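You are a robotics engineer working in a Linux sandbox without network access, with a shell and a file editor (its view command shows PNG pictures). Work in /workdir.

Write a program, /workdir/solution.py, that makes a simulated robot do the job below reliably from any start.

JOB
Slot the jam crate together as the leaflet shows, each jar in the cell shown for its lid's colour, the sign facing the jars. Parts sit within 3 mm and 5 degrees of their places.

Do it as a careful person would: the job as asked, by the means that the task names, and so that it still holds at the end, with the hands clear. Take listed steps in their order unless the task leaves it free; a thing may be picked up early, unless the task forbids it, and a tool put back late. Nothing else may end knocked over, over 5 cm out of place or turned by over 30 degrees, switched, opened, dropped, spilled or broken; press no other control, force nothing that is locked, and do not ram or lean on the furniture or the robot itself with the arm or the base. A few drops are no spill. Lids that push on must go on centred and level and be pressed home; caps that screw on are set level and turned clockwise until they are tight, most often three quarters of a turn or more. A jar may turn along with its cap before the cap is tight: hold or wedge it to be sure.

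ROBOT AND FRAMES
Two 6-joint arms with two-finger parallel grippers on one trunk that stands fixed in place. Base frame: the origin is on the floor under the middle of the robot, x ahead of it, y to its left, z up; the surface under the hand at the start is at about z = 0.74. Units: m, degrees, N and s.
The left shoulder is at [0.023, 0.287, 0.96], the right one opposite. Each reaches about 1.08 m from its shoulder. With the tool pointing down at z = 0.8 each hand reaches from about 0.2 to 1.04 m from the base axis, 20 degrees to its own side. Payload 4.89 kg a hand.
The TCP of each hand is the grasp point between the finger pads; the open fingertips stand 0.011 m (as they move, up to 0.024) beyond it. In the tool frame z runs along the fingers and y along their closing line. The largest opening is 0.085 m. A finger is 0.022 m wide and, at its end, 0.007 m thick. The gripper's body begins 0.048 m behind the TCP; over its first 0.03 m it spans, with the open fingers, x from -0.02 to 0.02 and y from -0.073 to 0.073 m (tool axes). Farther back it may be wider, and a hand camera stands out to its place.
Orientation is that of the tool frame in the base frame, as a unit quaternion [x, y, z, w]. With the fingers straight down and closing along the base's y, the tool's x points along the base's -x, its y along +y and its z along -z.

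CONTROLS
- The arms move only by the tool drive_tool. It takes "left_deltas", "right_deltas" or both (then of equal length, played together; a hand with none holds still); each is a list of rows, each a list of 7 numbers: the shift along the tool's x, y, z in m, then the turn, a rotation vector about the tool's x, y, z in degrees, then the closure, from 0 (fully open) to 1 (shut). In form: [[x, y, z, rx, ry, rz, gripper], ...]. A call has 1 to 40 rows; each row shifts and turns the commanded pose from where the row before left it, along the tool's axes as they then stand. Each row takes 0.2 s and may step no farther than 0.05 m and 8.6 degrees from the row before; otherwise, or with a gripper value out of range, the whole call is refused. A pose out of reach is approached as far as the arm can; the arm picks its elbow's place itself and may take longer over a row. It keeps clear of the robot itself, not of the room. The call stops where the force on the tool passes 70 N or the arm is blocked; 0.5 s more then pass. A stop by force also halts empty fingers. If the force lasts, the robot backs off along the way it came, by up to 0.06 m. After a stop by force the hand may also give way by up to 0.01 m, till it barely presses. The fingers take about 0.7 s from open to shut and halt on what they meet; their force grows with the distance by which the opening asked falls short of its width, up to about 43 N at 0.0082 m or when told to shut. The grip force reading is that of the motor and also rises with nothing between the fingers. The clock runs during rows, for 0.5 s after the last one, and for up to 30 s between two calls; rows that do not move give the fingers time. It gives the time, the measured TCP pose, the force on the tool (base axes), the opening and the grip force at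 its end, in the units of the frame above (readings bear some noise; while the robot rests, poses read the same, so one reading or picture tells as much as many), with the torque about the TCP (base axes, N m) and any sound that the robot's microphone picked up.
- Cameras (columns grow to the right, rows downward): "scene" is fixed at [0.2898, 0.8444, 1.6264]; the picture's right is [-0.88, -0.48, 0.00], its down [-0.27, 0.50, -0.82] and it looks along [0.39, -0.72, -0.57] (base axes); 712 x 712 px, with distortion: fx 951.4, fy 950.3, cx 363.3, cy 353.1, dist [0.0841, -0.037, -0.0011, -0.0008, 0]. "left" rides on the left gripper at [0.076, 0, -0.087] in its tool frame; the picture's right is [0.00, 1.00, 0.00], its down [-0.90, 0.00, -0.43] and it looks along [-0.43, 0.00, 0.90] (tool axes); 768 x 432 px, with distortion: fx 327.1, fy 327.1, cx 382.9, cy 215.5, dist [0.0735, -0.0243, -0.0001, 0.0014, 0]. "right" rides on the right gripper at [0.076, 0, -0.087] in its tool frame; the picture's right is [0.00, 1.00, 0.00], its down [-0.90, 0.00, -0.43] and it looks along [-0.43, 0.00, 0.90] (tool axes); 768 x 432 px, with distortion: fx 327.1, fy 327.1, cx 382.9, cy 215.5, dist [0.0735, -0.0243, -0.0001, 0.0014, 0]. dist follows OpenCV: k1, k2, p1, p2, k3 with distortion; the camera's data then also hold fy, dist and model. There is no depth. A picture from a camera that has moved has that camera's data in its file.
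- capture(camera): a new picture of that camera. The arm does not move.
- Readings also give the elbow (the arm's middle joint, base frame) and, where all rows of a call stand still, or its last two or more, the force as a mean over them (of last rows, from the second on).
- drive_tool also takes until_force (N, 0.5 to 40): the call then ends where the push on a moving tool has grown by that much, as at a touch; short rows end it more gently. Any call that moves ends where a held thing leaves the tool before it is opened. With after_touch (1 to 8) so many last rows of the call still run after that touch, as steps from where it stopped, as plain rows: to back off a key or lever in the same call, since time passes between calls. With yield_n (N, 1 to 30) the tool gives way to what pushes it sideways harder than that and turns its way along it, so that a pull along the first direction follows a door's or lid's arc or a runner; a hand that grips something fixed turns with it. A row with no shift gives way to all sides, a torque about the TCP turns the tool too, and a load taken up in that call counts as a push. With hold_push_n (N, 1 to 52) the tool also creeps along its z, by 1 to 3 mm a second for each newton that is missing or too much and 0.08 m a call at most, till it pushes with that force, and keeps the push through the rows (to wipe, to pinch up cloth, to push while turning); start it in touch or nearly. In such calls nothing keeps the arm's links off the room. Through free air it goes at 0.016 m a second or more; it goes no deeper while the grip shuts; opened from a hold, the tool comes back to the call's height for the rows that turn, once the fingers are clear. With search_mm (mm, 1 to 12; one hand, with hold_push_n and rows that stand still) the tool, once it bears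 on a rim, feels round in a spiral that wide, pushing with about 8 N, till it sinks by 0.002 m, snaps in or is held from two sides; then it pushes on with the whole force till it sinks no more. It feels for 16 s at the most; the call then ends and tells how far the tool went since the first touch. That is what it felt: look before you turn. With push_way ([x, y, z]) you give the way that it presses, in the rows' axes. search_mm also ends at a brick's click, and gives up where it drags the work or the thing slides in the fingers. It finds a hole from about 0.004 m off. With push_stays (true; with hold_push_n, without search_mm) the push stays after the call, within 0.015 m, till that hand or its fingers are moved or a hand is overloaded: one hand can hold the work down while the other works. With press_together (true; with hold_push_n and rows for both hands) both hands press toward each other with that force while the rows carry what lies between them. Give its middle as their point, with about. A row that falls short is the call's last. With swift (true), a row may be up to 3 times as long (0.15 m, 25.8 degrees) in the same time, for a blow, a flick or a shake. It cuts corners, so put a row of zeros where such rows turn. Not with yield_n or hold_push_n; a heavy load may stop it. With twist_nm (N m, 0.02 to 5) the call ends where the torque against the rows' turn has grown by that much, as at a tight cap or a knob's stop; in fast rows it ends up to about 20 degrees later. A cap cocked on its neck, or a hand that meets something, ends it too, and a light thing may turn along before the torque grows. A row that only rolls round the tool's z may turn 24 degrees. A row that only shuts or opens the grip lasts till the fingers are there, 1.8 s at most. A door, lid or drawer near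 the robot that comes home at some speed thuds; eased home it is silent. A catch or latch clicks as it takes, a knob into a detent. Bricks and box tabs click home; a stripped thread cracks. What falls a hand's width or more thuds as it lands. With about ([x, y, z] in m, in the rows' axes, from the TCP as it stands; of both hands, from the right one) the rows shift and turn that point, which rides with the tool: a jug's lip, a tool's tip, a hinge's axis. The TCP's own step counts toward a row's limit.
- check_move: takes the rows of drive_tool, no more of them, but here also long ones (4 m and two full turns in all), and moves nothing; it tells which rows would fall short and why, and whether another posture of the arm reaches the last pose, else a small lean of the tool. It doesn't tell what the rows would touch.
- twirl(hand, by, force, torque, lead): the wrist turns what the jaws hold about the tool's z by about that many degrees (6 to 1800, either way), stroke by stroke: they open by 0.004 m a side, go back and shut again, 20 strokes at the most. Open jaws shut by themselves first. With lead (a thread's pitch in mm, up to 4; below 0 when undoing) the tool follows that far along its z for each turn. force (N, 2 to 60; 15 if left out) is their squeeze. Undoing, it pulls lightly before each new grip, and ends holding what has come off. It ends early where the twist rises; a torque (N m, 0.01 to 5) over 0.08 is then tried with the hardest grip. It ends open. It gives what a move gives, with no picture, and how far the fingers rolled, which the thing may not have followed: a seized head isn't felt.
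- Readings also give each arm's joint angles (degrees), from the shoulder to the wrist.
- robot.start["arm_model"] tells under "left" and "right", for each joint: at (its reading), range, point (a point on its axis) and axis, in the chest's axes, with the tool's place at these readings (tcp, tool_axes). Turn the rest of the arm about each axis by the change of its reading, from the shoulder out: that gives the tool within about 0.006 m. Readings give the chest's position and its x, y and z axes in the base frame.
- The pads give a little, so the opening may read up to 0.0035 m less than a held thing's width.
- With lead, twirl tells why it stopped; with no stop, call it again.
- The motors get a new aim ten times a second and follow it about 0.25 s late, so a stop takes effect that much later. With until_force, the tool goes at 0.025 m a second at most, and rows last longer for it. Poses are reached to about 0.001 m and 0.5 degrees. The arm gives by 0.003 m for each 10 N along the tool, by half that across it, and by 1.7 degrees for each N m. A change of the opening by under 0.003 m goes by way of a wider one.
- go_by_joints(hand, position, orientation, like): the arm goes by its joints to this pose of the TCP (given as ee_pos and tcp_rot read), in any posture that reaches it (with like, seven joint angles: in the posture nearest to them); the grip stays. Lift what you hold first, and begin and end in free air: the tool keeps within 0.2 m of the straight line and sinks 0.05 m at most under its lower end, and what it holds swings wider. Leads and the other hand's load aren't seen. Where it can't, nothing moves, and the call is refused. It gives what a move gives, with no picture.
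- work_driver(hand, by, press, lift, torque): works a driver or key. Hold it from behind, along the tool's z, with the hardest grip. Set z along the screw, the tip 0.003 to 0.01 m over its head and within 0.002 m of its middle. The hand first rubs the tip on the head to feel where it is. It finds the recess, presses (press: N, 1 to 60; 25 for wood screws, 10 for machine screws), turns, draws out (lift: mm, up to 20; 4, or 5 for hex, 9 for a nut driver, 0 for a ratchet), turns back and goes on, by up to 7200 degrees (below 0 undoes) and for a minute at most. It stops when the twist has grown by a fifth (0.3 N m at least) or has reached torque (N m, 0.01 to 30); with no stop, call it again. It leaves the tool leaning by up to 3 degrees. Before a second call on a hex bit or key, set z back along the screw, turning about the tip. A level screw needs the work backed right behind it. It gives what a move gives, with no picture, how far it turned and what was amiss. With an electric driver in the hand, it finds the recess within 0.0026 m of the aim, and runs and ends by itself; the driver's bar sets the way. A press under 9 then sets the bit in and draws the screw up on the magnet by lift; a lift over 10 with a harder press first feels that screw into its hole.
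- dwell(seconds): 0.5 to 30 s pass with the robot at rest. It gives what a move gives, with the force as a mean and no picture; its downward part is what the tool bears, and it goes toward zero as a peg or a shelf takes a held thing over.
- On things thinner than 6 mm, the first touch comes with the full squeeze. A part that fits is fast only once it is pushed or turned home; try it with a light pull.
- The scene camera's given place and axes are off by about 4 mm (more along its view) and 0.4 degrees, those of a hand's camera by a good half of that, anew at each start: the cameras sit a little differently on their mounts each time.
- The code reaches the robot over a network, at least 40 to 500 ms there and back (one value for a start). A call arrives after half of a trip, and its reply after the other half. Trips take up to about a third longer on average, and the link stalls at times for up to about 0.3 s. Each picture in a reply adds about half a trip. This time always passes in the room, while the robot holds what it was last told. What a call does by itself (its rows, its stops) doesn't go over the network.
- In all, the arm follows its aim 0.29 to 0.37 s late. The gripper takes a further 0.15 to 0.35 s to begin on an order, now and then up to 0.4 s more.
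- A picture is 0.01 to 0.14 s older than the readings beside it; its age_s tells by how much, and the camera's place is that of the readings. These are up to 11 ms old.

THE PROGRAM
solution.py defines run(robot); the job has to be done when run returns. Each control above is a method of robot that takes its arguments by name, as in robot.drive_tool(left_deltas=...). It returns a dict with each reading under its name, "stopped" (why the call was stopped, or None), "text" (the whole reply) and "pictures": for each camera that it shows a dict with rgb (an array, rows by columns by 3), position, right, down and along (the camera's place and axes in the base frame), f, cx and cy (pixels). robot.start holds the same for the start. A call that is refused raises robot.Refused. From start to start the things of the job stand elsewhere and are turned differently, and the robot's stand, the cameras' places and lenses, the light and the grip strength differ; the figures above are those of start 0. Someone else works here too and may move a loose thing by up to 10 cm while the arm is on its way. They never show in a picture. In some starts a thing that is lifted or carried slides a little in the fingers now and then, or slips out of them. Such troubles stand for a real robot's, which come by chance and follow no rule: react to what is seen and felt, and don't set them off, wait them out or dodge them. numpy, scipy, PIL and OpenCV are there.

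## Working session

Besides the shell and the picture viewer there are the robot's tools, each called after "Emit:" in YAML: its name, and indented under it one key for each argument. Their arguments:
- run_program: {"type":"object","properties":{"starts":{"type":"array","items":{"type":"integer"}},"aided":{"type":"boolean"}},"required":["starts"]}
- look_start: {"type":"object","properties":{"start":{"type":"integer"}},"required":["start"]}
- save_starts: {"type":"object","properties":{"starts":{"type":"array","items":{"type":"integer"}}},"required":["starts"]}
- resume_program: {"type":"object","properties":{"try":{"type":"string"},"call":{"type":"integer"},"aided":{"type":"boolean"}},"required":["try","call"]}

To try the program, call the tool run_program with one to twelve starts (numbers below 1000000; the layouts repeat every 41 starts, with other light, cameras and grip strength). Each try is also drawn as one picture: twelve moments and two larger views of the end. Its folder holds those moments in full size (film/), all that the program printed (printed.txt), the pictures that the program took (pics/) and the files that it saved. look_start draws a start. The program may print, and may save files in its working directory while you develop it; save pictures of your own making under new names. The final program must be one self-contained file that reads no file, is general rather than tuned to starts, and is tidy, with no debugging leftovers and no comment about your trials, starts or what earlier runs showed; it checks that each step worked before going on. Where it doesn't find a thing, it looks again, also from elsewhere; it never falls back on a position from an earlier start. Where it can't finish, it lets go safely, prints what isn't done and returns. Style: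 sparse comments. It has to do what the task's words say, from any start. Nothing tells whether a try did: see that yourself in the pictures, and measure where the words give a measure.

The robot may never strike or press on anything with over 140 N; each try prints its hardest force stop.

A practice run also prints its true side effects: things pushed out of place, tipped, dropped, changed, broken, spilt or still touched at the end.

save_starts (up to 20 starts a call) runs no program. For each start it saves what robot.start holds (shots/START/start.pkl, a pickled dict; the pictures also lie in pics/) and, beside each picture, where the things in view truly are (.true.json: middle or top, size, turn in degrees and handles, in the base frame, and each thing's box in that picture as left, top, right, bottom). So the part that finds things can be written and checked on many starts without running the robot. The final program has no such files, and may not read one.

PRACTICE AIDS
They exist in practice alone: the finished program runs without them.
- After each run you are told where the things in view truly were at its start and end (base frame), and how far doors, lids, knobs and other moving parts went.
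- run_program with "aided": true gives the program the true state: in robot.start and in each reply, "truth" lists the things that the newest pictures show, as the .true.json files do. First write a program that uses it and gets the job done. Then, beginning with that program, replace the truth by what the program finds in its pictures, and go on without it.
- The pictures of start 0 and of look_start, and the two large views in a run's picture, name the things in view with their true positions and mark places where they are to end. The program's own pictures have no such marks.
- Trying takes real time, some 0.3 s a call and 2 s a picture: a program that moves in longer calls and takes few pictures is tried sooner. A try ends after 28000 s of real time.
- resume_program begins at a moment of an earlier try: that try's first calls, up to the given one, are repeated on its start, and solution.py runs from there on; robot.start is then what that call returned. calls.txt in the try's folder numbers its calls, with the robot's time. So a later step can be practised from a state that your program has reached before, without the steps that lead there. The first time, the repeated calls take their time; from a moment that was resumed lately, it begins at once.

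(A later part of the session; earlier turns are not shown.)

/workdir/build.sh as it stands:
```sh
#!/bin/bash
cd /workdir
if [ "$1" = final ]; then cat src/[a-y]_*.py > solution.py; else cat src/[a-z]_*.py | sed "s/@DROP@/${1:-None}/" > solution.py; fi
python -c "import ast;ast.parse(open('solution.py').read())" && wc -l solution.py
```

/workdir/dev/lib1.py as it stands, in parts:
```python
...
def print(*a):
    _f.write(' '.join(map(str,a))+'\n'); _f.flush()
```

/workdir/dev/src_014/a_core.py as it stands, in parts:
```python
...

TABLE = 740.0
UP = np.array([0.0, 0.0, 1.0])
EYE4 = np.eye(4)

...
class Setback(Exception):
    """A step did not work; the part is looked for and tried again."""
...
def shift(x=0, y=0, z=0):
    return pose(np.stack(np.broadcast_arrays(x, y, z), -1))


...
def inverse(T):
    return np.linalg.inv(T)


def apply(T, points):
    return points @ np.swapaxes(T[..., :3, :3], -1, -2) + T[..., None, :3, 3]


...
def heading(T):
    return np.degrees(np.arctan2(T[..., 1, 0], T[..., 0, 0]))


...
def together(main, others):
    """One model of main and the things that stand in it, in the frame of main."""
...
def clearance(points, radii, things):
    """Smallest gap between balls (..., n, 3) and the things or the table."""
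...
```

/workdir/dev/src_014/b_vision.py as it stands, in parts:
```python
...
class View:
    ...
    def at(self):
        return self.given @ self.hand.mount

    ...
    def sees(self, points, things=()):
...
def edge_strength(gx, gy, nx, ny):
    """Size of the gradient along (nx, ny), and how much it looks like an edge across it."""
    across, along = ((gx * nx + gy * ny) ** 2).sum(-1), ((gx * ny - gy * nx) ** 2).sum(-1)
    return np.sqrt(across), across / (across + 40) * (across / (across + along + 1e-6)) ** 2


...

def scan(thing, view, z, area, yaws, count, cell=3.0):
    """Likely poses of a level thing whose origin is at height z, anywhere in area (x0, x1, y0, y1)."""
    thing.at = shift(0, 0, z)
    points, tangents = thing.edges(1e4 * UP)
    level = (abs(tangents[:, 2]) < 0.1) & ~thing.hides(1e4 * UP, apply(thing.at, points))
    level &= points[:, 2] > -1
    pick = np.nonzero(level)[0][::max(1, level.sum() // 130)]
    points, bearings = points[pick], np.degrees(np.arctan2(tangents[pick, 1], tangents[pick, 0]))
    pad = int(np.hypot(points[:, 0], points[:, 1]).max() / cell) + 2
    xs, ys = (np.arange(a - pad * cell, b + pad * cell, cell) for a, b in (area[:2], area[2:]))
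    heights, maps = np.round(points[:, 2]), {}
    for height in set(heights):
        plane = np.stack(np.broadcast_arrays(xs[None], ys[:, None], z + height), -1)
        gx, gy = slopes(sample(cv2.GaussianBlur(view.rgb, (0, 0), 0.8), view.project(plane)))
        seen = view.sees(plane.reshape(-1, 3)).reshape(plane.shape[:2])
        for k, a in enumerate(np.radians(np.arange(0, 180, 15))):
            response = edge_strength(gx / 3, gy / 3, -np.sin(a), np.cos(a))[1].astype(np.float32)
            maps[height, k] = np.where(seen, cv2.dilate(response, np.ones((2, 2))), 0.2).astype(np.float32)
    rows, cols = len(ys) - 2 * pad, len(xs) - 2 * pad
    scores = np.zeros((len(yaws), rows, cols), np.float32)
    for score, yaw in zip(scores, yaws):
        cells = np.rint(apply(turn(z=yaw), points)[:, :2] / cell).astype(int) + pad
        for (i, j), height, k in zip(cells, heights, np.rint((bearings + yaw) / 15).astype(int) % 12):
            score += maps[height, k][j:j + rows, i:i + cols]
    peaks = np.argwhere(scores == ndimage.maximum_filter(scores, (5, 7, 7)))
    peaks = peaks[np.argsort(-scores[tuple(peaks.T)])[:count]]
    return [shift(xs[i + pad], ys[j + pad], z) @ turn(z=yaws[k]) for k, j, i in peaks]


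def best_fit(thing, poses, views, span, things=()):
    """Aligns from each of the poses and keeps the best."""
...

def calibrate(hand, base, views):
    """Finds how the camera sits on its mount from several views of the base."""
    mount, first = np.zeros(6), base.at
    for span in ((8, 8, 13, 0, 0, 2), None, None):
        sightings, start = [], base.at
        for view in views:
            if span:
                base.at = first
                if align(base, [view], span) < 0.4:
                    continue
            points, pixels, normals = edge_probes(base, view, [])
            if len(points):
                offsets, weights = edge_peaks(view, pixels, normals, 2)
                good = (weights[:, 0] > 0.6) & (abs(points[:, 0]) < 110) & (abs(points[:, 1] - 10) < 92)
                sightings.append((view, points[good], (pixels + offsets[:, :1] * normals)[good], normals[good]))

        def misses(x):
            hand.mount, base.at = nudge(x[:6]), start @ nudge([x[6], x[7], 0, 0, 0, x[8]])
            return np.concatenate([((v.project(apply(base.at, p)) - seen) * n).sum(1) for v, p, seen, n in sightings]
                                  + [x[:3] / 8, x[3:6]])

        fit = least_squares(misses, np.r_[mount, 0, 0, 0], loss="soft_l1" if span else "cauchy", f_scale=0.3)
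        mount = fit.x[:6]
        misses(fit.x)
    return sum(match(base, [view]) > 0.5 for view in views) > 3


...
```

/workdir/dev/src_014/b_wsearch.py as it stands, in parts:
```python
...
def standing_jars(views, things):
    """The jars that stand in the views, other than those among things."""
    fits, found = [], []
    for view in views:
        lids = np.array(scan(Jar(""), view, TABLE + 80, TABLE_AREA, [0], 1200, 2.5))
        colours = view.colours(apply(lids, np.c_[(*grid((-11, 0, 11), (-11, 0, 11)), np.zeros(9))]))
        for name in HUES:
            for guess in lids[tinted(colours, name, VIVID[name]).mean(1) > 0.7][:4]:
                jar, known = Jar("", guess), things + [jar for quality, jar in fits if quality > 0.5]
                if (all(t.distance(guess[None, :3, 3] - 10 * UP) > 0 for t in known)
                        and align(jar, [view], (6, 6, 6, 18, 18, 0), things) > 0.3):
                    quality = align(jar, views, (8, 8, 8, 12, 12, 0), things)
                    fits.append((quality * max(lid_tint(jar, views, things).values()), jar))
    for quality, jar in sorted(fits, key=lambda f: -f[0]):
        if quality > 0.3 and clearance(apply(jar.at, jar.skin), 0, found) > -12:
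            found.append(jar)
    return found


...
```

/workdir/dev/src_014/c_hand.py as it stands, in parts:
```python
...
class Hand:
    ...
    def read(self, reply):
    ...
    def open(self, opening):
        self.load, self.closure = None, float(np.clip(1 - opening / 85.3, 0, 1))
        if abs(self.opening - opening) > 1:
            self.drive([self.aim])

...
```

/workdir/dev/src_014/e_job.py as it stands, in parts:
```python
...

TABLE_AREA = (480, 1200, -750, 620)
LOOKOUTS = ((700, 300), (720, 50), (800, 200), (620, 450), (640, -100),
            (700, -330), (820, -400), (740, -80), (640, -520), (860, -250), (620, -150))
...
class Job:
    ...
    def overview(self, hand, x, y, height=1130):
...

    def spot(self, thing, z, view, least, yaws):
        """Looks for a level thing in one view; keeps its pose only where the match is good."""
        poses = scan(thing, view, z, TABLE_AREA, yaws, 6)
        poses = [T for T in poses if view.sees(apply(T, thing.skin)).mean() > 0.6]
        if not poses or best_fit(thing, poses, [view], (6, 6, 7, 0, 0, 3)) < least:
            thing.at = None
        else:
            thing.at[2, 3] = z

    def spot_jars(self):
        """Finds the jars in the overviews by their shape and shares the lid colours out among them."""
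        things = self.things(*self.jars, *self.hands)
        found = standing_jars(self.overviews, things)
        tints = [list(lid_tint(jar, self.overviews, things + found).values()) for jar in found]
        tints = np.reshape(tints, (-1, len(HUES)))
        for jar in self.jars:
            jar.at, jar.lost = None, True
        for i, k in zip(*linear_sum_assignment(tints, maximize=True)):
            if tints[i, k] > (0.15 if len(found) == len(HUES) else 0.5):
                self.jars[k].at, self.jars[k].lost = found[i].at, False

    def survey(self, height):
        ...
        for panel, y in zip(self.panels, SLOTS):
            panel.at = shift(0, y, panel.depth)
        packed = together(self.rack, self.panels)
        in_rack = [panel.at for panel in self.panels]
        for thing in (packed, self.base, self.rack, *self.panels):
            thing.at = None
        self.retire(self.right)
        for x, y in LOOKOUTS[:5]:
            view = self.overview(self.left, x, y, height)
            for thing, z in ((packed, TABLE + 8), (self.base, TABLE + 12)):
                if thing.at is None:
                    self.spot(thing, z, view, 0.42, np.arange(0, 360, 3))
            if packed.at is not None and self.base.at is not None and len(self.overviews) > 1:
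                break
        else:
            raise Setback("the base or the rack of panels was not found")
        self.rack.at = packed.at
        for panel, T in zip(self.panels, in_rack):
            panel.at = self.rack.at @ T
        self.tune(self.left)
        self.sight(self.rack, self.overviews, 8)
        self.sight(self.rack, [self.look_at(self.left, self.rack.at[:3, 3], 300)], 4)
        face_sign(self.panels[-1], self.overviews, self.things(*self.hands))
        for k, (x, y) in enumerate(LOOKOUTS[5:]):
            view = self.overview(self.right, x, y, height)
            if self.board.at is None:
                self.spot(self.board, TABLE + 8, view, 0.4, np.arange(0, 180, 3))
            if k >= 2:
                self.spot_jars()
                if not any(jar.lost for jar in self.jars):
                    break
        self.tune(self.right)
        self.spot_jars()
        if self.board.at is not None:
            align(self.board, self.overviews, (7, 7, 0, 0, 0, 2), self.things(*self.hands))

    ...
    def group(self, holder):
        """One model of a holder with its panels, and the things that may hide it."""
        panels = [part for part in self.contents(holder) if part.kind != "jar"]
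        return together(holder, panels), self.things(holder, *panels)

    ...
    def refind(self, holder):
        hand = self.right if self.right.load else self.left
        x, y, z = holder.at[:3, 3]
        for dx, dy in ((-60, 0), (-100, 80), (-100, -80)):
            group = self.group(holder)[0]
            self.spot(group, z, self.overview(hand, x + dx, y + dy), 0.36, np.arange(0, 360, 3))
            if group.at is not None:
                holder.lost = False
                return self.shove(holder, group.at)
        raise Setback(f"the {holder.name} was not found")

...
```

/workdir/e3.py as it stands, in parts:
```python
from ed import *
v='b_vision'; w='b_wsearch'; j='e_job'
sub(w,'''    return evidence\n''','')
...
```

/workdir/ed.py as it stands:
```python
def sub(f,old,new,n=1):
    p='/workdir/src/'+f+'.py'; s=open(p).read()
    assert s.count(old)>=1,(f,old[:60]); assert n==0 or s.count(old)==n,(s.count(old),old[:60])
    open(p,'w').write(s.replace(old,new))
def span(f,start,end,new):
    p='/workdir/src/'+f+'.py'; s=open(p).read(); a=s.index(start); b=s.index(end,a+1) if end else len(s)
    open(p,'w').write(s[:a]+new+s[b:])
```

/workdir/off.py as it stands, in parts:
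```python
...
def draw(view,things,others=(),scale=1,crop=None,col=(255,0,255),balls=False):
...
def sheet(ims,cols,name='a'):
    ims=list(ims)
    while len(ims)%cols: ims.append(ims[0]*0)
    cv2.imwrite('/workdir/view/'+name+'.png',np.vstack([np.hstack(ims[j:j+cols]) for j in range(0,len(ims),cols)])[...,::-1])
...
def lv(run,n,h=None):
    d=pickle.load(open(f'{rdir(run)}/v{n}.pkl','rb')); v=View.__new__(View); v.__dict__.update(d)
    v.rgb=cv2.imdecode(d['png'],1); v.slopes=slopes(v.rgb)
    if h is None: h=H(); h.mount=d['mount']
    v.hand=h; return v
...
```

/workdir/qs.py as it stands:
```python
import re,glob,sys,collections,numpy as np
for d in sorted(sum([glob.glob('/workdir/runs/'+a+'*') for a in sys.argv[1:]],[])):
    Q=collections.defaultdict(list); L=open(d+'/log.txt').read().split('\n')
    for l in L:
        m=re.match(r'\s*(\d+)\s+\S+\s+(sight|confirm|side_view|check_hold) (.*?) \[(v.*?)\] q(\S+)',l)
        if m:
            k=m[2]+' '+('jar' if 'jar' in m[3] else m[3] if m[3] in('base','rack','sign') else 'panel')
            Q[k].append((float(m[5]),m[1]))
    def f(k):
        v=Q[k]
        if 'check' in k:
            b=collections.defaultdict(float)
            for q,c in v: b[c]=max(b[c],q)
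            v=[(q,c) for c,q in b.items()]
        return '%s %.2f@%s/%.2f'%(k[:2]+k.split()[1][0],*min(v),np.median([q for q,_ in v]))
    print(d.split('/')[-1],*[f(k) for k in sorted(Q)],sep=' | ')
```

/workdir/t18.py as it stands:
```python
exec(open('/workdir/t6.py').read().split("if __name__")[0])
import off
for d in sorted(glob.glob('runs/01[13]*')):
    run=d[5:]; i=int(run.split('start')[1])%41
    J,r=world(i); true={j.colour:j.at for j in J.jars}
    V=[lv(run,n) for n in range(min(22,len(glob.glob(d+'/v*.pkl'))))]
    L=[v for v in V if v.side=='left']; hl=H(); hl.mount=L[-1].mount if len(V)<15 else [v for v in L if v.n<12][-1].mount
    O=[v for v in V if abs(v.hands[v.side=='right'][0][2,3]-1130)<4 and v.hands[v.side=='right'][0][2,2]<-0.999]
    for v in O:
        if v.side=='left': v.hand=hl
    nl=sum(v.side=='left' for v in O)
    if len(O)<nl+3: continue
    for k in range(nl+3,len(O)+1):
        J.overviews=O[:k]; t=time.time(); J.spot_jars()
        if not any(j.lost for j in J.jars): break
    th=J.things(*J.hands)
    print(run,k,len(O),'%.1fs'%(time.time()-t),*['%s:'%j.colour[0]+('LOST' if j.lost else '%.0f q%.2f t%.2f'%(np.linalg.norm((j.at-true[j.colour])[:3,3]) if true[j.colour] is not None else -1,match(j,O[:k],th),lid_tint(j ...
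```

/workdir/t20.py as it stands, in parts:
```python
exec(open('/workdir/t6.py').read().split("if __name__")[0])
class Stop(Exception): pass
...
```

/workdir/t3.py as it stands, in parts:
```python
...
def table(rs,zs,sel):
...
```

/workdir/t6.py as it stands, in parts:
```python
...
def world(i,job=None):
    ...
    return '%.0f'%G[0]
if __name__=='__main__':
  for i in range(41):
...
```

```bash
cd /workdir; cat > e4.py <<'EOF'
from ed import *
sub('b_vision','''def scan(thing, view, z, area, yaws, count, cell=3.0):
    """Likely poses of a level thing whose origin is at height z, anywhere in area (x0, x1, y0, y1)."""''','''def scan(thing, view, z, yaws, count, cell=3.0):
    """Likely poses of a level thing whose origin is at height z, anywhere on the table."""''')
sub('b_vision','''for a, b in (area[:2], area[2:]))''','''for a, b in (TABLE_AREA[:2], TABLE_AREA[2:]))''')
sub('b_wsearch','TABLE + 80, TABLE_AREA, [0]','TABLE + 80, [0]')
sub('e_job','TABLE_AREA = (480, 1200, -750, 620)\n','')
sub('a_core','TABLE = 740.0\n','TABLE = 740.0\nTABLE_AREA = (480, 1200, -750, 620)\n')
span('e_job','    def spot(self, thing','    def spot_jars','')
sub('b_vision','def calibrate(','''def spot(thing, z, views, least, others=()):
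    """Finds a level thing that shows in the last view and stands clear of the others; tells whether it did."""
    poses = np.array(scan(thing, views[-1], z, np.arange(0, 360, 3), 400))
    points = apply(poses, thing.skin[::8])
    good = (views[-1].sees(points).mean(1) > 0.6) & (clearance(points, 0, others) > -3)
    found = good.any() and best_fit(thing, poses[good][:8], views, (6, 6, 7, 0, 0, 3), others) > least
    thing.at = shift(z=z - thing.at[2, 3]) @ thing.at if found else None
    return found


def calibrate(''')
span('e_job','''            view = self.overview(self.left, x, y, height)''','''        else:
            raise Setback("the base or''','''            self.overview(self.left, x, y, height)
            if (len(self.overviews) > 1 and (packed.at is not None or spot(packed, TABLE + 8, self.overviews, 0.42))
                    and spot(self.base, TABLE + 12, self.overviews, 0.45, [packed])):
                break
''')
EOF
python e4.py
cat > t21.py <<'EOF'
exec(open('/workdir/t6.py').read().split("if __name__")[0])
_a=align; LOG=[]
def align(thing,views,span,things=(),pivot=EYE4):
    q=_a(thing,views,span,things,pivot); LOG.append((q,thing.at)); return q
def rep(true,sym=360):
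    good=[q for q,T in LOG if np.linalg.norm((T-true)[:2,3])<12 and abs((heading(inverse(true)@T)+sym/2)%sym-sym/2)<4]
    flip=[q for q,T in LOG if np.linalg.norm((T-true)[:2,3])<40 and abs((heading(inverse(true)@T))%360-180)<4 and sym==360]
    bad=[q for q,T in LOG if q not in good+flip]; LOG.clear()
    return '%.2f flip %.2f bad %.2f'%(max(good+[0]),max(flip+[0]),max(bad+[0]))
for d in sorted(glob.glob('runs/01[134]*')):
    run=d[5:]; i=int(run.split('start')[1])%41
    J,r=world(i); V=[lv(run,n) for n in range(2)]
    if V[1].hands[0][0][2,2]>-0.999: continue
    packed=together(J.rack,J.panels); tr,tb_=J.rack.at,J.base.at; t=time.time()
    out=[]
    for W in (V,V[::-1]):
        spot(packed,748,W,0.42); out.append(rep(tr))
        spot(J.base,752,W,0.45,[packed] if packed.at is not None else []); out.append(rep(tb_))
    print(run,*out,'%.1f'%(time.time()-t),sep=' | ',flush=True)
EOF
python t21.py
```

```text
011_start0 | 0.00 flip 0.00 bad 0.00 | 0.00 flip 0.00 bad 0.00 | 0.00 flip 0.00 bad 0.00 | 0.00 flip 0.00 bad 0.00 | 22.9
011_start13 | 0.00 flip 0.00 bad 0.00 | 0.00 flip 0.00 bad 0.00 | 0.00 flip 0.00 bad 0.00 | 0.00 flip 0.00 bad 0.00 | 21.9
011_start2 | 0.00 flip 0.00 bad 0.00 | 0.00 flip 0.00 bad 0.00 | 0.00 flip 0.00 bad 0.00 | 0.00 flip 0.00 bad 0.00 | 21.7
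011_start3 | 0.00 flip 0.00 bad 0.00 | 0.00 flip 0.00 bad 0.00 | 0.00 flip 0.00 bad 0.00 | 0.00 flip 0.00 bad 0.00 | 22.1
011_start6 | 0.00 flip 0.00 bad 0.00 | 0.00 flip 0.00 bad 0.00 | 0.00 flip 0.00 bad 0.00 | 0.00 flip 0.00 bad 0.00 | 22.0
011_start7 | 0.00 flip 0.00 bad 0.00 | 0.00 flip 0.00 bad 0.00 | 0.00 flip 0.00 bad 0.00 | 0.00 flip 0.00 bad 0.00 | 23.8
011_start8 | 0.00 flip 0.00 bad 0.00 | 0.00 flip 0.00 bad 0.00 | 0.00 flip 0.00 bad 0.00 | 0.00 flip 0.00 bad 0.00 | 19.1
011_start9 | 0.00 flip 0.00 bad 0.00 | 0.00 flip 0.00 bad 0.00 | 0.00 flip 0.00 bad 0.00 | 0.00 flip 0.00 bad 0.00 | 19.7
013_start51 | 0.00 flip 0.00 bad 0.00 | 0.00 flip 0.00 bad 0.00 | 0.00 flip 0.00 bad 0.00 | 0.00 flip 0.00 bad 0.00 | 21.4
013_start53 | 0.00 flip 0.00 bad 0.00 | 0.00 flip 0.00 bad 0.00 | 0.00 flip 0.00 bad 0.00 | 0.00 flip 0.00 bad 0.00 | 21.7
013_start55 | 0.00 flip 0.00 bad 0.00 | 0.00 flip 0.00 bad 0.00 | 0.00 flip 0.00 bad 0.00 | 0.00 flip 0.00 bad 0.00 | 20.6
013_start59 | 0.00 flip 0.00 bad 0.00 | 0.00 flip 0.00 bad 0.00 | 0.00 flip 0.00 bad 0.00 | 0.00 flip 0.00 bad 0.00 | 20.4
013_start63 | 0.00 flip 0.00 bad 0.00 | 0.00 flip 0.00 bad 0.00 | 0.00 flip 0.00 bad 0.00 | 0.00 flip 0.00 bad 0.00 | 21.4
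013_start67 | 0.00 flip 0.00 bad 0.00 | 0.00 flip 0.00 bad 0.00 | 0.00 flip 0.00 bad 0.00 | 0.00 flip 0.00 bad 0.00 | 20.3
013_start70 | 0.00 flip 0.00 bad 0.00 | 0.00 flip 0.00 bad 0.00 | 0.00 flip 0.00 bad 0.00 | 0.00 flip 0.00 bad 0.00 | 21.1
013_start80 | 0.00 flip 0.00 bad 0.00 | 0.00 flip 0.00 bad 0.00 | 0.00 flip 0.00 bad 0.00 | 0.00 flip 0.00 bad 0.00 | 19.8
014_start56 | 0.00 flip 0.00 bad 0.00 | 0.00 flip 0.00 bad 0.00 | 0.00 flip 0.00 bad 0.00 | 0.00 flip 0.00 bad 0.00 | 20.4
014_start57 | 0.00 flip 0.00 bad 0.00 | 0.00 flip 0.00 bad 0.00 | 0.00 flip 0.00 bad 0.00 | 0.00 flip 0.00 bad 0.00 | 21.0
014_start58 | 0.00 flip 0.00 bad 0.00 | 0.00 flip 0.00 bad 0.00 | 0.00 flip 0.00 bad 0.00 | 0.00 flip 0.00 bad 0.00 | 21.1
014_start60 | 0.00 flip 0.00 bad 0.00 | 0.00 flip 0.00 bad 0.00 | 0.00 flip 0.00 bad 0.00 | 0.00 flip 0.00 bad 0.00 | 21.2
014_start61 | 0.00 flip 0.00 bad 0.00 | 0.00 flip 0.00 bad 0.00 | 0.00 flip 0.00 bad 0.00 | 0.00 flip 0.00 bad 0.00 | 21.6
014_start96 | 0.00 flip 0.00 bad 0.00 | 0.00 flip 0.00 bad 0.00 | 0.00 flip 0.00 bad 0.00 | 0.00 flip 0.00 bad 0.00 | 21.5
```

```bash
cd /workdir; sed -i 's/^def rep(/import off; off.align=align\ndef rep(/; s/runs\/01\[134\]/runs\/01[34]/' t21.py; python t21.py
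```

```text
013_start51 | 0.63 flip 0.31 bad 0.44 | 0.73 flip 0.00 bad 0.41 | 0.63 flip 0.31 bad 0.44 | 0.73 flip 0.39 bad 0.42 | 24.8
013_start53 | 0.72 flip 0.35 bad 0.52 | 0.78 flip 0.41 bad 0.82 | 0.72 flip 0.35 bad 0.52 | 0.78 flip 0.41 bad 0.81 | 24.3
013_start55 | 0.66 flip 0.28 bad 0.38 | 0.80 flip 0.52 bad 0.51 | 0.66 flip 0.00 bad 0.50 | 0.80 flip 0.52 bad 0.51 | 24.5
013_start59 | 0.68 flip 0.33 bad 0.48 | 0.77 flip 0.52 bad 0.49 | 0.68 flip 0.33 bad 0.47 | 0.77 flip 0.46 bad 0.48 | 25.0
013_start63 | 0.68 flip 0.32 bad 0.47 | 0.72 flip 0.00 bad 0.35 | 0.68 flip 0.32 bad 0.47 | 0.72 flip 0.47 bad 0.62 | 24.5
013_start67 | 0.66 flip 0.29 bad 0.46 | 0.71 flip 0.00 bad 0.74 | 0.66 flip 0.26 bad 0.49 | 0.71 flip 0.00 bad 0.74 | 22.5
013_start70 | 0.70 flip 0.33 bad 0.47 | 0.80 flip 0.00 bad 0.51 | 0.70 flip 0.33 bad 0.47 | 0.80 flip 0.53 bad 0.50 | 23.5
013_start80 | 0.68 flip 0.29 bad 0.51 | 0.78 flip 0.52 bad 0.53 | 0.68 flip 0.00 bad 0.51 | 0.78 flip 0.53 bad 0.54 | 21.5
014_start56 | 0.69 flip 0.32 bad 0.49 | 0.73 flip 0.00 bad 0.39 | 0.69 flip 0.27 bad 0.46 | 0.73 flip 0.00 bad 0.55 | 22.8
014_start57 | 0.71 flip 0.35 bad 0.50 | 0.77 flip 0.00 bad 0.81 | 0.71 flip 0.35 bad 0.50 | 0.77 flip 0.00 bad 0.83 | 22.9
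014_start58 | 0.62 flip 0.31 bad 0.44 | 0.70 flip 0.00 bad 0.53 | 0.62 flip 0.31 bad 0.44 | 0.70 flip 0.43 bad 0.60 | 22.7
014_start60 | 0.58 flip 0.29 bad 0.40 | 0.62 flip 0.00 bad 0.47 | 0.58 flip 0.29 bad 0.39 | 0.62 flip 0.00 bad 0.50 | 19.8
014_start61 | 0.70 flip 0.33 bad 0.47 | 0.77 flip 0.00 bad 0.69 | 0.70 flip 0.33 bad 0.47 | 0.77 flip 0.47 bad 0.69 | 20.7
014_start96 | 0.58 flip 0.26 bad 0.40 | 0.65 flip 0.00 bad 0.37 | 0.58 flip 0.23 bad 0.40 | 0.65 flip 0.00 bad 0.50 | 20.7
```

```bash
cd /workdir; cat > t21.py <<'EOF'
exec(open('/workdir/t6.py').read().split("if __name__")[0])
_a=align; LOG=[]
def align(thing,views,span,things=(),pivot=EYE4):
    q=_a(thing,views,span,things,pivot); LOG.append((q,thing.at)); return q
import off; off.align=align
for run in ('013_start53','013_start67','014_start57','014_start61'):
    i=int(run.split('start')[1])%41
    J,r=world(i); V=[lv(run,n) for n in range(2)]
    packed=together(J.rack,J.panels); tr,tb_=J.rack.at,J.base.at; t=time.time()
    spot(J.base,752,V,0.45,[packed]); print(run,tb_[:3,3],heading(tb_),time.time()-t)
    for q,T in LOG: print('  %.2f'%q,(T-tb_)[:3,3],heading(inverse(tb_)@T).round(1))
    LOG.clear()
EOF
python t21.py
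```

```text
013_start53 [738.42 -67.94 752.  ] -151.0 1.896052598953247
  0.78 [-4.89  1.43 -2.75] 0.2
  0.47 [  9.95 267.19   0.88] -119.2
  0.79 [ 84.64 304.3   -6.85] -29.2
  0.24 [ 74.2  307.72  -1.63] -119.5
  0.41 [-1.94 -3.81 -2.61] -179.7
  0.31 [-57.12 281.65  -6.53] 150.8
  0.25 [ 74.22 293.27  -2.74] -119.3
  0.32 [-56.98 304.64  -6.55] -29.2
013_start67 [889.36  70.2  752.  ] 81.0 1.7598624229431152
  0.71 [-1.03 -0.71 -1.13] 0.2
  0.33 [-34.85 277.79   1.45] -171.4
  0.00 [-33.34 313.85  -6.77] 99.0
  0.74 [-39.72 266.36  -8.53] 98.6
  0.44 [-101.48  329.11   -6.99] -171.9
  0.31 [-45.74 336.92  -7.22] -78.6
  0.44 [-75.54 312.45  -5.74] 98.3
  0.35 [-67.09 316.91  -2.51] -171.2
014_start57 [806.61 130.6  752.  ] -98.00000000000001 1.749028205871582
  0.77 [ 0.94 -2.63 -1.38] 0.6
  0.81 [-11.06 231.24  -7.54] 98.0
  0.26 [-15.27 323.1   -0.51] 97.4
  0.00 [ -4.51 301.31  -7.04] -81.7
  0.27 [-11.5  322.18   0.69] 97.5
  0.24 [  8.55 306.86  -6.25] -170.8
  0.29 [-12.97 243.64   2.79] -82.0
  0.31 [  1.23 315.89  -6.58] 7.1
014_start61 [807.51   9.6  752.  ] -88.0 1.9025509357452393
  0.77 [-1.46  0.09 -1.89] -0.3
  0.52 [-68.76 293.96  -0.29] -1.2
  0.73 [-18.98 329.35  -6.72] -91.4
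  0.30 [-25.07 340.38   9.42] 89.1
  0.27 [  6.61 337.77  -7.53] -179.5
  0.24 [-73.28 289.26   0.78] 178.8
  0.71 [-46.1  329.12  -9.98] -92.1
  0.20 [-45.89 315.41   4.51] -2.5
```

```bash
cd /workdir; cat > e4.py <<'EOF'
from ed import *
sub('b_vision','''    points = apply(poses, thing.skin[::8])
    good = (views[-1].sees(points).mean(1) > 0.6) & (clearance(points, 0, others) > -3)
    found = good.any() and best_fit(thing, poses[good][:8], views, (6, 6, 7, 0, 0, 3), others) > least
''','''    footprints = apply(poses, thing.skin[::8] * [0.8, 0.8, 0] + (TABLE + 4 - z) * UP)
    good = (views[-1].sees(footprints).mean(1) > 0.6) & (clearance(footprints, 0, others) > 0)
    found = good.any() and best_fit(thing, poses[good][:6], views, (6, 6, 7, 0, 0, 3), others) > least
''')
sub('e_job','''            view = self.overview(self.right, x, y, height)
            if self.board.at is None:
                self.spot(self.board, TABLE + 8, view, 0.4, np.arange(0, 180, 3))
''','''            view = self.overview(self.right, x, y, height)
            if self.board.at is None:
                spot(self.board, TABLE + 8, [view], 0.4, [self.base, self.rack])
''')
sub('e_job','''            group = self.group(holder)[0]
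            self.spot(group, z, self.overview(hand, x + dx, y + dy), 0.36, np.arange(0, 360, 3))
            if group.at is not None:
''','''            group, other = self.group(holder)[0], self.rack if holder is self.base else self.base
            if spot(group, z, [self.overview(hand, x + dx, y + dy)], 0.45, [other]):
''')
sub('e_job','spot(packed, TABLE + 8, self.overviews, 0.42)','spot(packed, TABLE + 8, self.overviews, 0.45)')
EOF
python e4.py
cat > t21.py <<'EOF'
exec(open('/workdir/t6.py').read().split("if __name__")[0])
_a=align; LOG=[]
def align(thing,views,span,things=(),pivot=EYE4):
    q=_a(thing,views,span,things,pivot); LOG.append((q,thing.at)); return q
import off; off.align=align
def rep(true,sym=360):
    good=[q for q,T in LOG if np.linalg.norm((T-true)[:2,3])<12 and abs((heading(inverse(true)@T)+sym/2)%sym-sym/2)<4]
    flip=[q for q,T in LOG if np.linalg.norm((T-true)[:2,3])<40 and abs((heading(inverse(true)@T))%360-180)<4 and sym==360]
    bad=[q for q,T in LOG if q not in good+flip]; LOG.clear()
    return '%.2f flip %.2f bad %.2f'%(max(good+[0]),max(flip+[0]),max(bad+[0]))
for d in sorted(glob.glob('runs/01[134]*')):
    run=d[5:]; i=int(run.split('start')[1])%41
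    J,r=world(i); V=[lv(run,n) for n in range(2)]
    if V[1].hands[0][0][2,2]>-0.999: continue
    packed=together(J.rack,J.panels); tr,tb_=J.rack.at,J.base.at; t=time.time()
    out=[]
    for W in (V,V[::-1]):
        spot(J.base,752,W,0.45,[packed] if packed.at is not None else []); out.append(rep(tb_))
    J.base.at=tb_; bt=J.board.at
    R=[lv(run,n) for n in range(7,min(14,len(glob.glob(d+'/v*.pkl'))))]; R=[v for v in R if v.side=='right'][:2]
    for v in R:
        spot(J.board,748,[v],0.4,[J.base,J.rack]); out.append(rep(bt,180))
    print(run,*out,'%.1f'%(time.time()-t),sep=' | ',flush=True)
EOF
python t21.py
```

```text
011_start0 | 0.76 flip 0.52 bad 0.40 | 0.76 flip 0.52 bad 0.27 | 0.79 flip 0.00 bad 0.40 | 0.87 flip 0.00 bad 0.44 | 7.7
011_start13 | 0.78 flip 0.49 bad 0.50 | 0.78 flip 0.49 bad 0.44 | 0.69 flip 0.00 bad 0.48 | 0.81 flip 0.00 bad 0.41 | 7.3
011_start2 | 0.77 flip 0.48 bad 0.50 | 0.77 flip 0.48 bad 0.50 | 0.00 flip 0.00 bad 0.49 | 0.00 flip 0.00 bad 0.52 | 7.2
011_start3 | 0.76 flip 0.52 bad 0.52 | 0.76 flip 0.52 bad 0.52 | 0.75 flip 0.00 bad 0.48 | 0.87 flip 0.00 bad 0.45 | 7.0
011_start6 | 0.75 flip 0.42 bad 0.35 | 0.75 flip 0.42 bad 0.41 | 0.81 flip 0.00 bad 0.42 | 0.86 flip 0.00 bad 0.45 | 7.1
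011_start7 | 0.72 flip 0.38 bad 0.46 | 0.72 flip 0.38 bad 0.46 | 0.00 flip 0.00 bad 0.46 | 0.00 flip 0.00 bad 0.45 | 7.0
011_start8 | 0.74 flip 0.42 bad 0.44 | 0.74 flip 0.47 bad 0.49 | 0.00 flip 0.00 bad 0.49 | 0.00 flip 0.00 bad 0.47 | 7.2
011_start9 | 0.62 flip 0.50 bad 0.34 | 0.62 flip 0.50 bad 0.34 | 0.73 flip 0.00 bad 0.52 | 0.87 flip 0.00 bad 0.44 | 6.9
013_start51 | 0.73 flip 0.36 bad 0.40 | 0.73 flip 0.39 bad 0.40 | 0.83 flip 0.00 bad 0.55 | 0.89 flip 0.00 bad 0.49 | 6.8
013_start53 | 0.78 flip 0.41 bad 0.53 | 0.78 flip 0.41 bad 0.27 | 0.80 flip 0.00 bad 0.52 | 0.87 flip 0.00 bad 0.40 | 7.1
013_start55 | 0.80 flip 0.52 bad 0.45 | 0.80 flip 0.52 bad 0.47 | 4.4
013_start59 | 0.77 flip 0.52 bad 0.41 | 0.77 flip 0.46 bad 0.41 | 0.00 flip 0.00 bad 0.78 | 0.00 flip 0.00 bad 0.87 | 7.6
013_start63 | 0.72 flip 0.47 bad 0.30 | 0.72 flip 0.47 bad 0.41 | 0.00 flip 0.00 bad 0.54 | 0.77 flip 0.00 bad 0.52 | 7.5
013_start67 | 0.71 flip 0.47 bad 0.43 | 0.71 flip 0.47 bad 0.43 | 0.73 flip 0.00 bad 0.46 | 0.88 flip 0.00 bad 0.53 | 7.4
013_start70 | 0.80 flip 0.53 bad 0.47 | 0.80 flip 0.53 bad 0.48 | 0.77 flip 0.00 bad 0.46 | 0.83 flip 0.00 bad 0.46 | 7.4
013_start80 | 0.78 flip 0.52 bad 0.50 | 0.78 flip 0.53 bad 0.26 | 0.60 flip 0.00 bad 0.47 | 0.73 flip 0.00 bad 0.38 | 7.4
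014_start56 | 0.73 flip 0.40 bad 0.38 | 0.73 flip 0.40 bad 0.38 | 0.00 flip 0.00 bad 0.80 | 0.00 flip 0.00 bad 0.92 | 7.4
014_start57 | 0.77 flip 0.49 bad 0.39 | 0.77 flip 0.49 bad 0.44 | 4.3
014_start58 | 0.70 flip 0.00 bad 0.33 | 0.70 flip 0.43 bad 0.20 | 0.80 flip 0.00 bad 0.50 | 0.84 flip 0.00 bad 0.45 | 6.9
014_start60 | 0.62 flip 0.29 bad 0.50 | 0.62 flip 0.37 bad 0.50 | 0.00 flip 0.00 bad 0.48 | 0.00 flip 0.00 bad 0.46 | 7.2
014_start61 | 0.77 flip 0.47 bad 0.46 | 0.77 flip 0.47 bad 0.47 | 0.79 flip 0.00 bad 0.54 | 0.83 flip 0.00 bad 0.49 | 7.3
014_start96 | 0.65 flip 0.45 bad 0.39 | 0.65 flip 0.45 bad 0.35 | 4.0
```

```bash
cd /workdir; cat > t22.py <<'EOF'
exec(open('/workdir/t6.py').read().split("if __name__")[0])
ims=[]
for run in ('011_start2','011_start7','011_start8','014_start60','013_start63','014_start56'):
    d='runs/'+run; i=int(run.split('start')[1])%41
    J,r=world(i)
    R=[lv(run,n) for n in range(7,14)]; R=[v for v in R if v.side=='right'][:3]
    v=R[0]; ok=spot(J.board,748,[v],0.4,[J.base,J.rack]); im=draw(v,[J.board] if ok else []); cv2.putText(im,run,(5,20),0,.7,(255,255,0),2); ims.append(im)
sheet(ims,2)
EOF
python t22.py
```

```text
(no output)
```

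View /workdir/view/a.png

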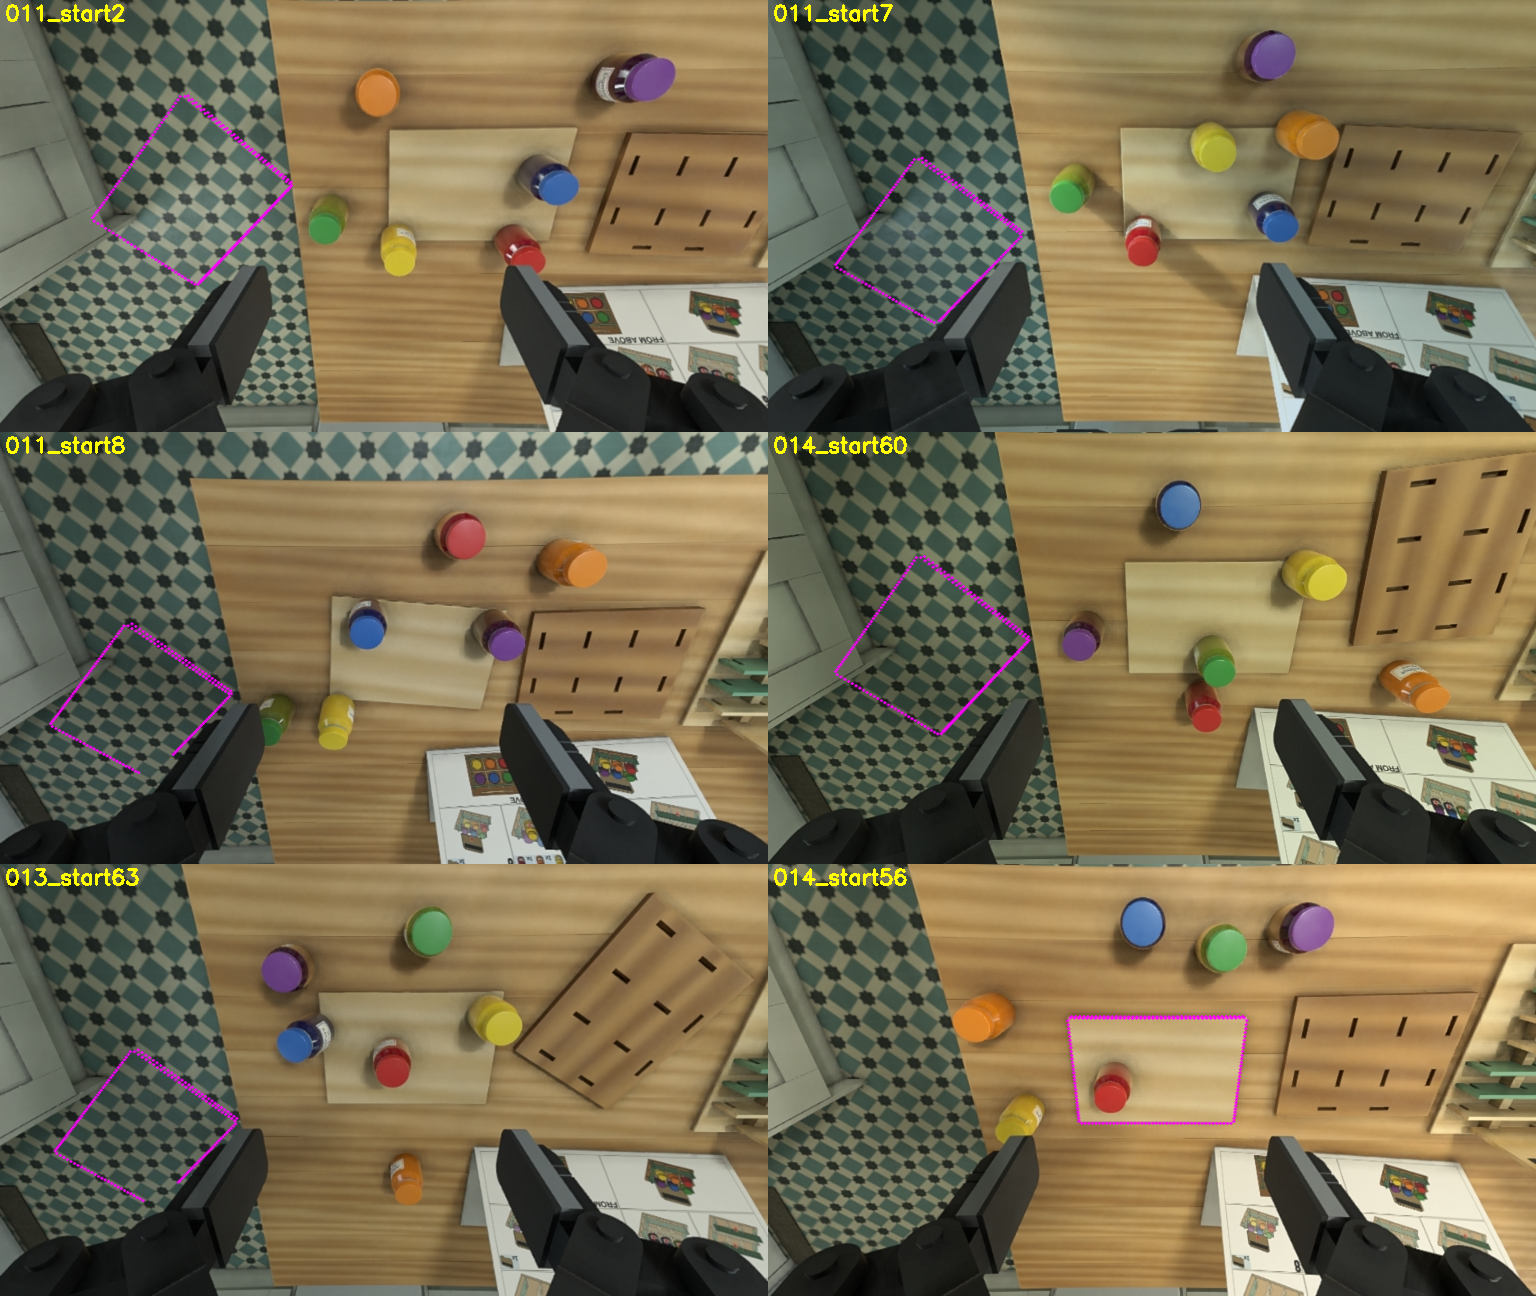

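```bash
cd /workdir; cat > e4.py <<'EOF'
from ed import *
sub('b_vision','''            response = edge_strength(gx / 3, gy / 3, -np.sin(a), np.cos(a))[1].astype(np.float32)
            maps[height, k] = np.where(seen, cv2.dilate(response, np.ones((2, 2))), 0.2).astype(np.float32)
''','''            edges = cv2.dilate(edge_strength(gx / 3, gy / 3, -np.sin(a), np.cos(a))[1], np.ones((2, 2)))
            maps[height, k] = np.where(seen, edges - 0.8 * cv2.GaussianBlur(edges, (0, 0), 8), 0.1).astype(np.float32)
''')
sub('e_job','''            view = self.overview(self.right, x, y, height)
            if self.board.at is None:
                spot(self.board, TABLE + 8, [view], 0.4, [self.base, self.rack])
            if k >= 2:
''','''            self.overview(self.right, x, y, height)
            if k >= 1 and self.board.at is None:
                spot(self.board, TABLE + 8, self.overviews[-2:], 0.48, [self.base, self.rack])
            if k >= 2:
''')
sub('e_job','spot(self.base, TABLE + 12, self.overviews, 0.45','spot(self.base, TABLE + 12, self.overviews, 0.5')
EOF
python e4.py
cat > t21.py <<'EOF'
exec(open('/workdir/t6.py').read().split("if __name__")[0])
_a=align; LOG=[]
def align(thing,views,span,things=(),pivot=EYE4):
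    q=_a(thing,views,span,things,pivot); LOG.append((q,thing.at)); return q
import off; off.align=align
def rep(true,sym=360,tol=12):
    good=[q for q,T in LOG if np.linalg.norm((T-true)[:2,3])<tol and abs((heading(inverse(true)@T)+sym/2)%sym-sym/2)<4]
    bad=[q for q,T in LOG if q not in good]; k=[i for i,(q,T) in enumerate(LOG) if q in good][:1]; LOG.clear()
    return '%.2f #%s bad %.2f'%(max(good+[0]),k,max(bad+[0]))
for d in sorted(glob.glob('runs/01[134]*'))[int(sys.argv[1])::2]:
    run=d[5:]; i=int(run.split('start')[1])%41
    J,r=world(i); V=[lv(run,n) for n in range(2)]
    if V[1].hands[0][0][2,2]>-0.999: continue
    packed=together(J.rack,J.panels); tr,tb_=J.rack.at,J.base.at; t=time.time()
    out=[]
    spot(packed,748,V,0.45); out.append(rep(tr))
    spot(J.base,752,V,0.45,[packed] if packed.at is not None else []); out.append(rep(tb_))
    J.base.at=tb_; bt=J.board.at
    R=[lv(run,n) for n in range(7,min(14,len(glob.glob(d+'/v*.pkl'))))]; R=[v for v in R if v.side=='right'][:3]
    for k in range(len(R)-1):
        spot(J.board,748,R[k:k+2],0.4,[J.base,J.rack]); out.append(rep(bt,180,40))
    print(run,*out,'%.1f'%(time.time()-t),sep=' | ',flush=True)
EOF
python t21.py 0 > /tmp/a0 & python t21.py 1 > /tmp/a1; wait; cat /tmp/a0 /tmp/a1 | sort
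```

```text
011_start0 | 0.64 #[0] bad 0.45 | 0.76 #[0] bad 0.52 | 0.84 #[0] bad 0.53 | 0.78 #[0] bad 0.43 | 29.0
011_start13 | 0.66 #[0] bad 0.45 | 0.78 #[0] bad 0.51 | 0.76 #[0] bad 0.54 | 0.67 #[0] bad 0.44 | 29.4
011_start2 | 0.70 #[0] bad 0.48 | 0.77 #[0] bad 0.50 | 0.68 #[0] bad 0.37 | 0.75 #[0] bad 0.47 | 25.7
011_start3 | 0.70 #[1] bad 0.50 | 0.76 #[0] bad 0.52 | 0.81 #[0] bad 0.35 | 0.84 #[0] bad 0.41 | 26.0
011_start6 | 0.65 #[0] bad 0.44 | 0.75 #[0] bad 0.42 | 0.83 #[0] bad 0.58 | 0.75 #[0] bad 0.50 | 27.2
011_start7 | 0.67 #[0] bad 0.45 | 0.72 #[0] bad 0.46 | 0.63 #[0] bad 0.34 | 0.67 #[0] bad 0.42 | 28.1
011_start8 | 0.63 #[1] bad 0.48 | 0.74 #[0] bad 0.44 | 0.00 #[] bad 0.73 | 0.00 #[] bad 0.70 | 25.9
011_start9 | 0.64 #[2] bad 0.37 | 0.62 #[0] bad 0.50 | 0.79 #[0] bad 0.38 | 0.74 #[0] bad 0.41 | 28.3
013_start51 | 0.63 #[0] bad 0.44 | 0.73 #[0] bad 0.40 | 0.87 #[0] bad 0.41 | 0.86 #[0] bad 0.40 | 25.2
013_start53 | 0.72 #[0] bad 0.52 | 0.78 #[0] bad 0.53 | 0.83 #[0] bad 0.49 | 0.74 #[0] bad 0.40 | 26.0
013_start55 | 0.66 #[0] bad 0.46 | 0.80 #[0] bad 0.52 | 19.7
013_start59 | 0.68 #[0] bad 0.48 | 0.77 #[0] bad 0.52 | 0.80 #[0] bad 0.57 | 0.76 #[0] bad 0.44 | 23.5
013_start63 | 0.68 #[0] bad 0.47 | 0.72 #[0] bad 0.47 | 0.74 #[0] bad 0.41 | 0.76 #[0] bad 0.37 | 25.3
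013_start67 | 0.66 #[1] bad 0.46 | 0.71 #[0] bad 0.47 | 0.81 #[0] bad 0.33 | 0.82 #[0] bad 0.51 | 23.2
013_start70 | 0.70 #[0] bad 0.47 | 0.80 #[0] bad 0.53 | 0.81 #[0] bad 0.41 | 0.82 #[0] bad 0.45 | 26.7
013_start80 | 0.68 #[0] bad 0.49 | 0.78 #[0] bad 0.52 | 0.68 #[0] bad 0.46 | 0.68 #[0] bad 0.32 | 25.3
014_start56 | 0.69 #[0] bad 0.49 | 0.73 #[0] bad 0.40 | 0.85 #[0] bad 0.35 | 0.80 #[0] bad 0.35 | 24.7
014_start57 | 0.71 #[0] bad 0.50 | 0.77 #[0] bad 0.49 | 21.1
014_start58 | 0.62 #[1] bad 0.44 | 0.70 #[0] bad 0.46 | 0.79 #[0] bad 0.52 | 0.72 #[0] bad 0.43 | 25.0
014_start60 | 0.58 #[0] bad 0.40 | 0.62 #[0] bad 0.50 | 0.74 #[0] bad 0.42 | 0.73 #[0] bad 0.47 | 31.0
014_start61 | 0.70 #[1] bad 0.47 | 0.77 #[0] bad 0.47 | 0.81 #[0] bad 0.39 | 0.79 #[0] bad 0.48 | 26.1
014_start96 | 0.58 #[2] bad 0.40 | 0.65 #[0] bad 0.45 | 22.6
```

```bash
cd /workdir; sed -i 's/poses\[good\]\[:6\]/poses[good][:8]/' src/b_vision.py; ls runs/014_start56 | grep -v "^v" ; cat runs/014_start56/printed.txt; tail -3 runs/014_start56/calls.txt | cut -c1-200; sed -i 's/runs\/01\[13\]/runs\/01[34]/' t18.py; python t18.py; python qs.py 014
```

```text
calls.txt
film
film.png
log.txt
pics
printed.txt
solution.py
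The crate is assembled and filled, and its sign is up.
t 881.3 pics 117 setbacks 1
361 870.1 s drive_tool
362 870.5 s capture
363 881.3 s drive_tool
013_start51 | 5 | 8 | 6.4s | r:6 q0.54 t0.89 | o:9 q0.59 t0.97 | y:9 q0.70 t0.98 | g:7 q0.53 t0.87 | b:3 q0.57 t0.88 | p:10 q0.45 t0.90
013_start53 | 5 | 5 | 5.9s | r:9 q0.60 t0.97 | o:9 q0.66 t0.99 | y:5 q0.66 t0.97 | g:5 q0.64 t0.96 | b:5 q0.63 t0.92 | p:7 q0.56 t0.94
013_start59 | 5 | 5 | 4.5s | r:2 q0.67 t0.95 | o:1 q0.61 t0.99 | y:2 q0.60 t0.98 | g:2 q0.62 t0.88 | b:1 q0.67 t0.91 | p:2 q0.65 t0.95
013_start63 | 5 | 8 | 5.8s | r:4 q0.60 t0.96 | o:14 q0.38 t0.96 | y:2 q0.60 t0.99 | g:4 q0.58 t0.98 | b:12 q0.62 t0.96 | p:3 q0.64 t0.96
013_start67 | 5 | 5 | 7.8s | r:9 q0.53 t0.95 | o:6 q0.54 t0.99 | y:5 q0.68 t0.99 | g:7 q0.56 t0.96 | b:5 q0.56 t0.97 | p:5 q0.51 t0.90
013_start70 | 5 | 5 | 7.5s | r:2 q0.58 t0.97 | o:1 q0.56 t0.98 | y:4 q0.61 t0.98 | g:5 q0.54 t0.88 | b:12 q0.61 t0.94 | p:3 q0.55 t0.92
013_start80 | 5 | 5 | 6.8s | r:6 q0.57 t0.92 | o:2 q0.68 t0.99 | y:11 q0.69 t0.99 | g:4 q0.67 t0.97 | b:2 q0.70 t0.98 | p:2 q0.69 t0.95
014_start56 | 5 | 5 | 4.9s | r:2 q0.65 t0.95 | o:1 q0.71 t0.99 | y:11 q0.42 t0.97 | g:1 q0.71 t0.94 | b:1 q0.77 t0.96 | p:1 q0.72 t0.92
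014_start58 | 5 | 5 | 4.8s | r:1 q0.61 t0.96 | o:2 q0.66 t0.99 | y:2 q0.68 t0.99 | g:4 q0.61 t0.94 | b:2 q0.67 t0.98 | p:2 q0.70 t0.95
014_start60 | 5 | 5 | 6.1s | r:5 q0.56 t0.91 | o:5 q0.57 t0.99 | y:4 q0.67 t0.99 | g:4 q0.61 t0.95 | b:2 q0.65 t0.95 | p:3 q0.65 t0.93
014_start61 | 5 | 5 | 8.8s | r:11 q0.45 t0.95 | o:5 q0.66 t0.99 | y:5 q0.56 t0.96 | g:5 q0.52 t0.96 | b:5 q0.55 t0.91 | p:5 q0.58 t0.82
014_start56 | chj 0.60@225/0.66 | chp 0.64@89/0.70 | chs 0.70@133/0.70 | coj 0.07@296/0.71 | cop 0.72@82/0.78 | cos 0.72@138/0.74 | sib 0.62@69/0.70 | sib 0.55@48/0.71 | sir 0.67@162/0.73
014_start57 | chj 0.56@245/0.62 | chp 0.64@112/0.69 | chs 0.63@151/0.68 | coj 0.61@283/0.70 | cop 0.71@122/0.82 | cos 0.81@328/0.83 | sib 0.61@92/0.69 | sib 0.64@305/0.74 | sir 0.69@122/0.77
014_start58 | chj 0.54@243/0.67 | chp 0.59@110/0.67 | chs 0.65@151/0.71 | coj 0.63@385/0.69 | cop 0.63@100/0.74 | cos 0.62@156/0.74 | sib 0.61@85/0.69 | sib 0.58@64/0.68 | sir 0.62@15/0.68
014_start60 | chj 0.37@239/0.64 | chp 0.67@148/0.72 | chs 0.57@130/0.69 | coj 0.60@296/0.71 | cop 0.72@101/0.77 | cos 0.65@323/0.76 | sib 0.63@151/0.72 | sib 0.59@150/0.71 | sir 0.62@15/0.69
014_start61 | chj 0.58@269/0.63 | chp 0.67@92/0.71 | chs 0.65@131/0.71 | coj 0.65@220/0.70 | cop 0.73@213/0.79 | cos 0.65@138/0.83 | sib 0.57@72/0.69 | sib 0.56@113/0.71 | sir 0.62@138/0.73
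014_start96
```

```bash
cd /workdir; ./build.sh; sed -n '/^ 23[3-9]\|^ 24[0-2]/p' runs/014_start60/log.txt | cut -c1-200
```

```text
1854 solution.py
 234  469.3      drive right 9 {'until_force': 6} [ 642.6 -299.8  821.8] F [-0.2, -0.3, -0.7] w 0.0623 
 235  469.3      confirm blue jar [v79] q0.75 [ 0.2 -0.1  0.2] [ 0.1 -0.1 -0. ] @ [ 642.9 -300.   815.6] tilt 0.6
 236  471.7  lift right hand 8
 237  473.3      drive right 3 {'until_force': 8} [ 643.2 -299.9  835. ] F [0.9, -1.4, 2.7] w 0.0426 
 237  473.3  place right hand base <[ 0. 33. 76.] [ 0.  0. 30.]>
 239  479.4      sight base [v80] q0.74 [0.2 0.1 0. ] [0. 0. 0.] @ [719.8  48.1 752. ] tilt 0.0
 239  479.4      check_hold blue jar [v80] q0.27 [ 1.2 -0.6 -0.4] [ 0. -2.  0.] @ [716.   79.5 884.3] tilt 2.3
 239  479.4      check_hold blue jar [v80] q0.37 [ 4.1 -0.6  4. ] [ 0. -5.  0.] @ [714.   78.1 879.9] tilt 5.3
 241  484.8      drive right 20 {'until_force': 3} [718.6  83.1 848.6] F [-0.8, -0.9, -2.5] w 0.0426 stopped in row 16 (right hand): the force on the tool changed by as mu
 242  484.8      sight base [v81] q0.75 [-0.5  0.   0. ] [0. 0. 0.] @ [719.2  48.1 752. ] tilt 0.0
 242  484.8      check_hold blue jar [v81] q0.47 [-0.9  0.2  2.8] [-0.   1.7  0. ] @ [716.   80.7 835.8] tilt 1.5
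 242  484.8      check_hold blue jar [v81] q0.67 [-4.   0.5  9.5] [-0.  4.  0.] @ [717.6  82.2 829.2] tilt 3.8
 242  484.8  release right hand base <[715.8  80.9 828. ] [ 0. -0. 36.]>
```

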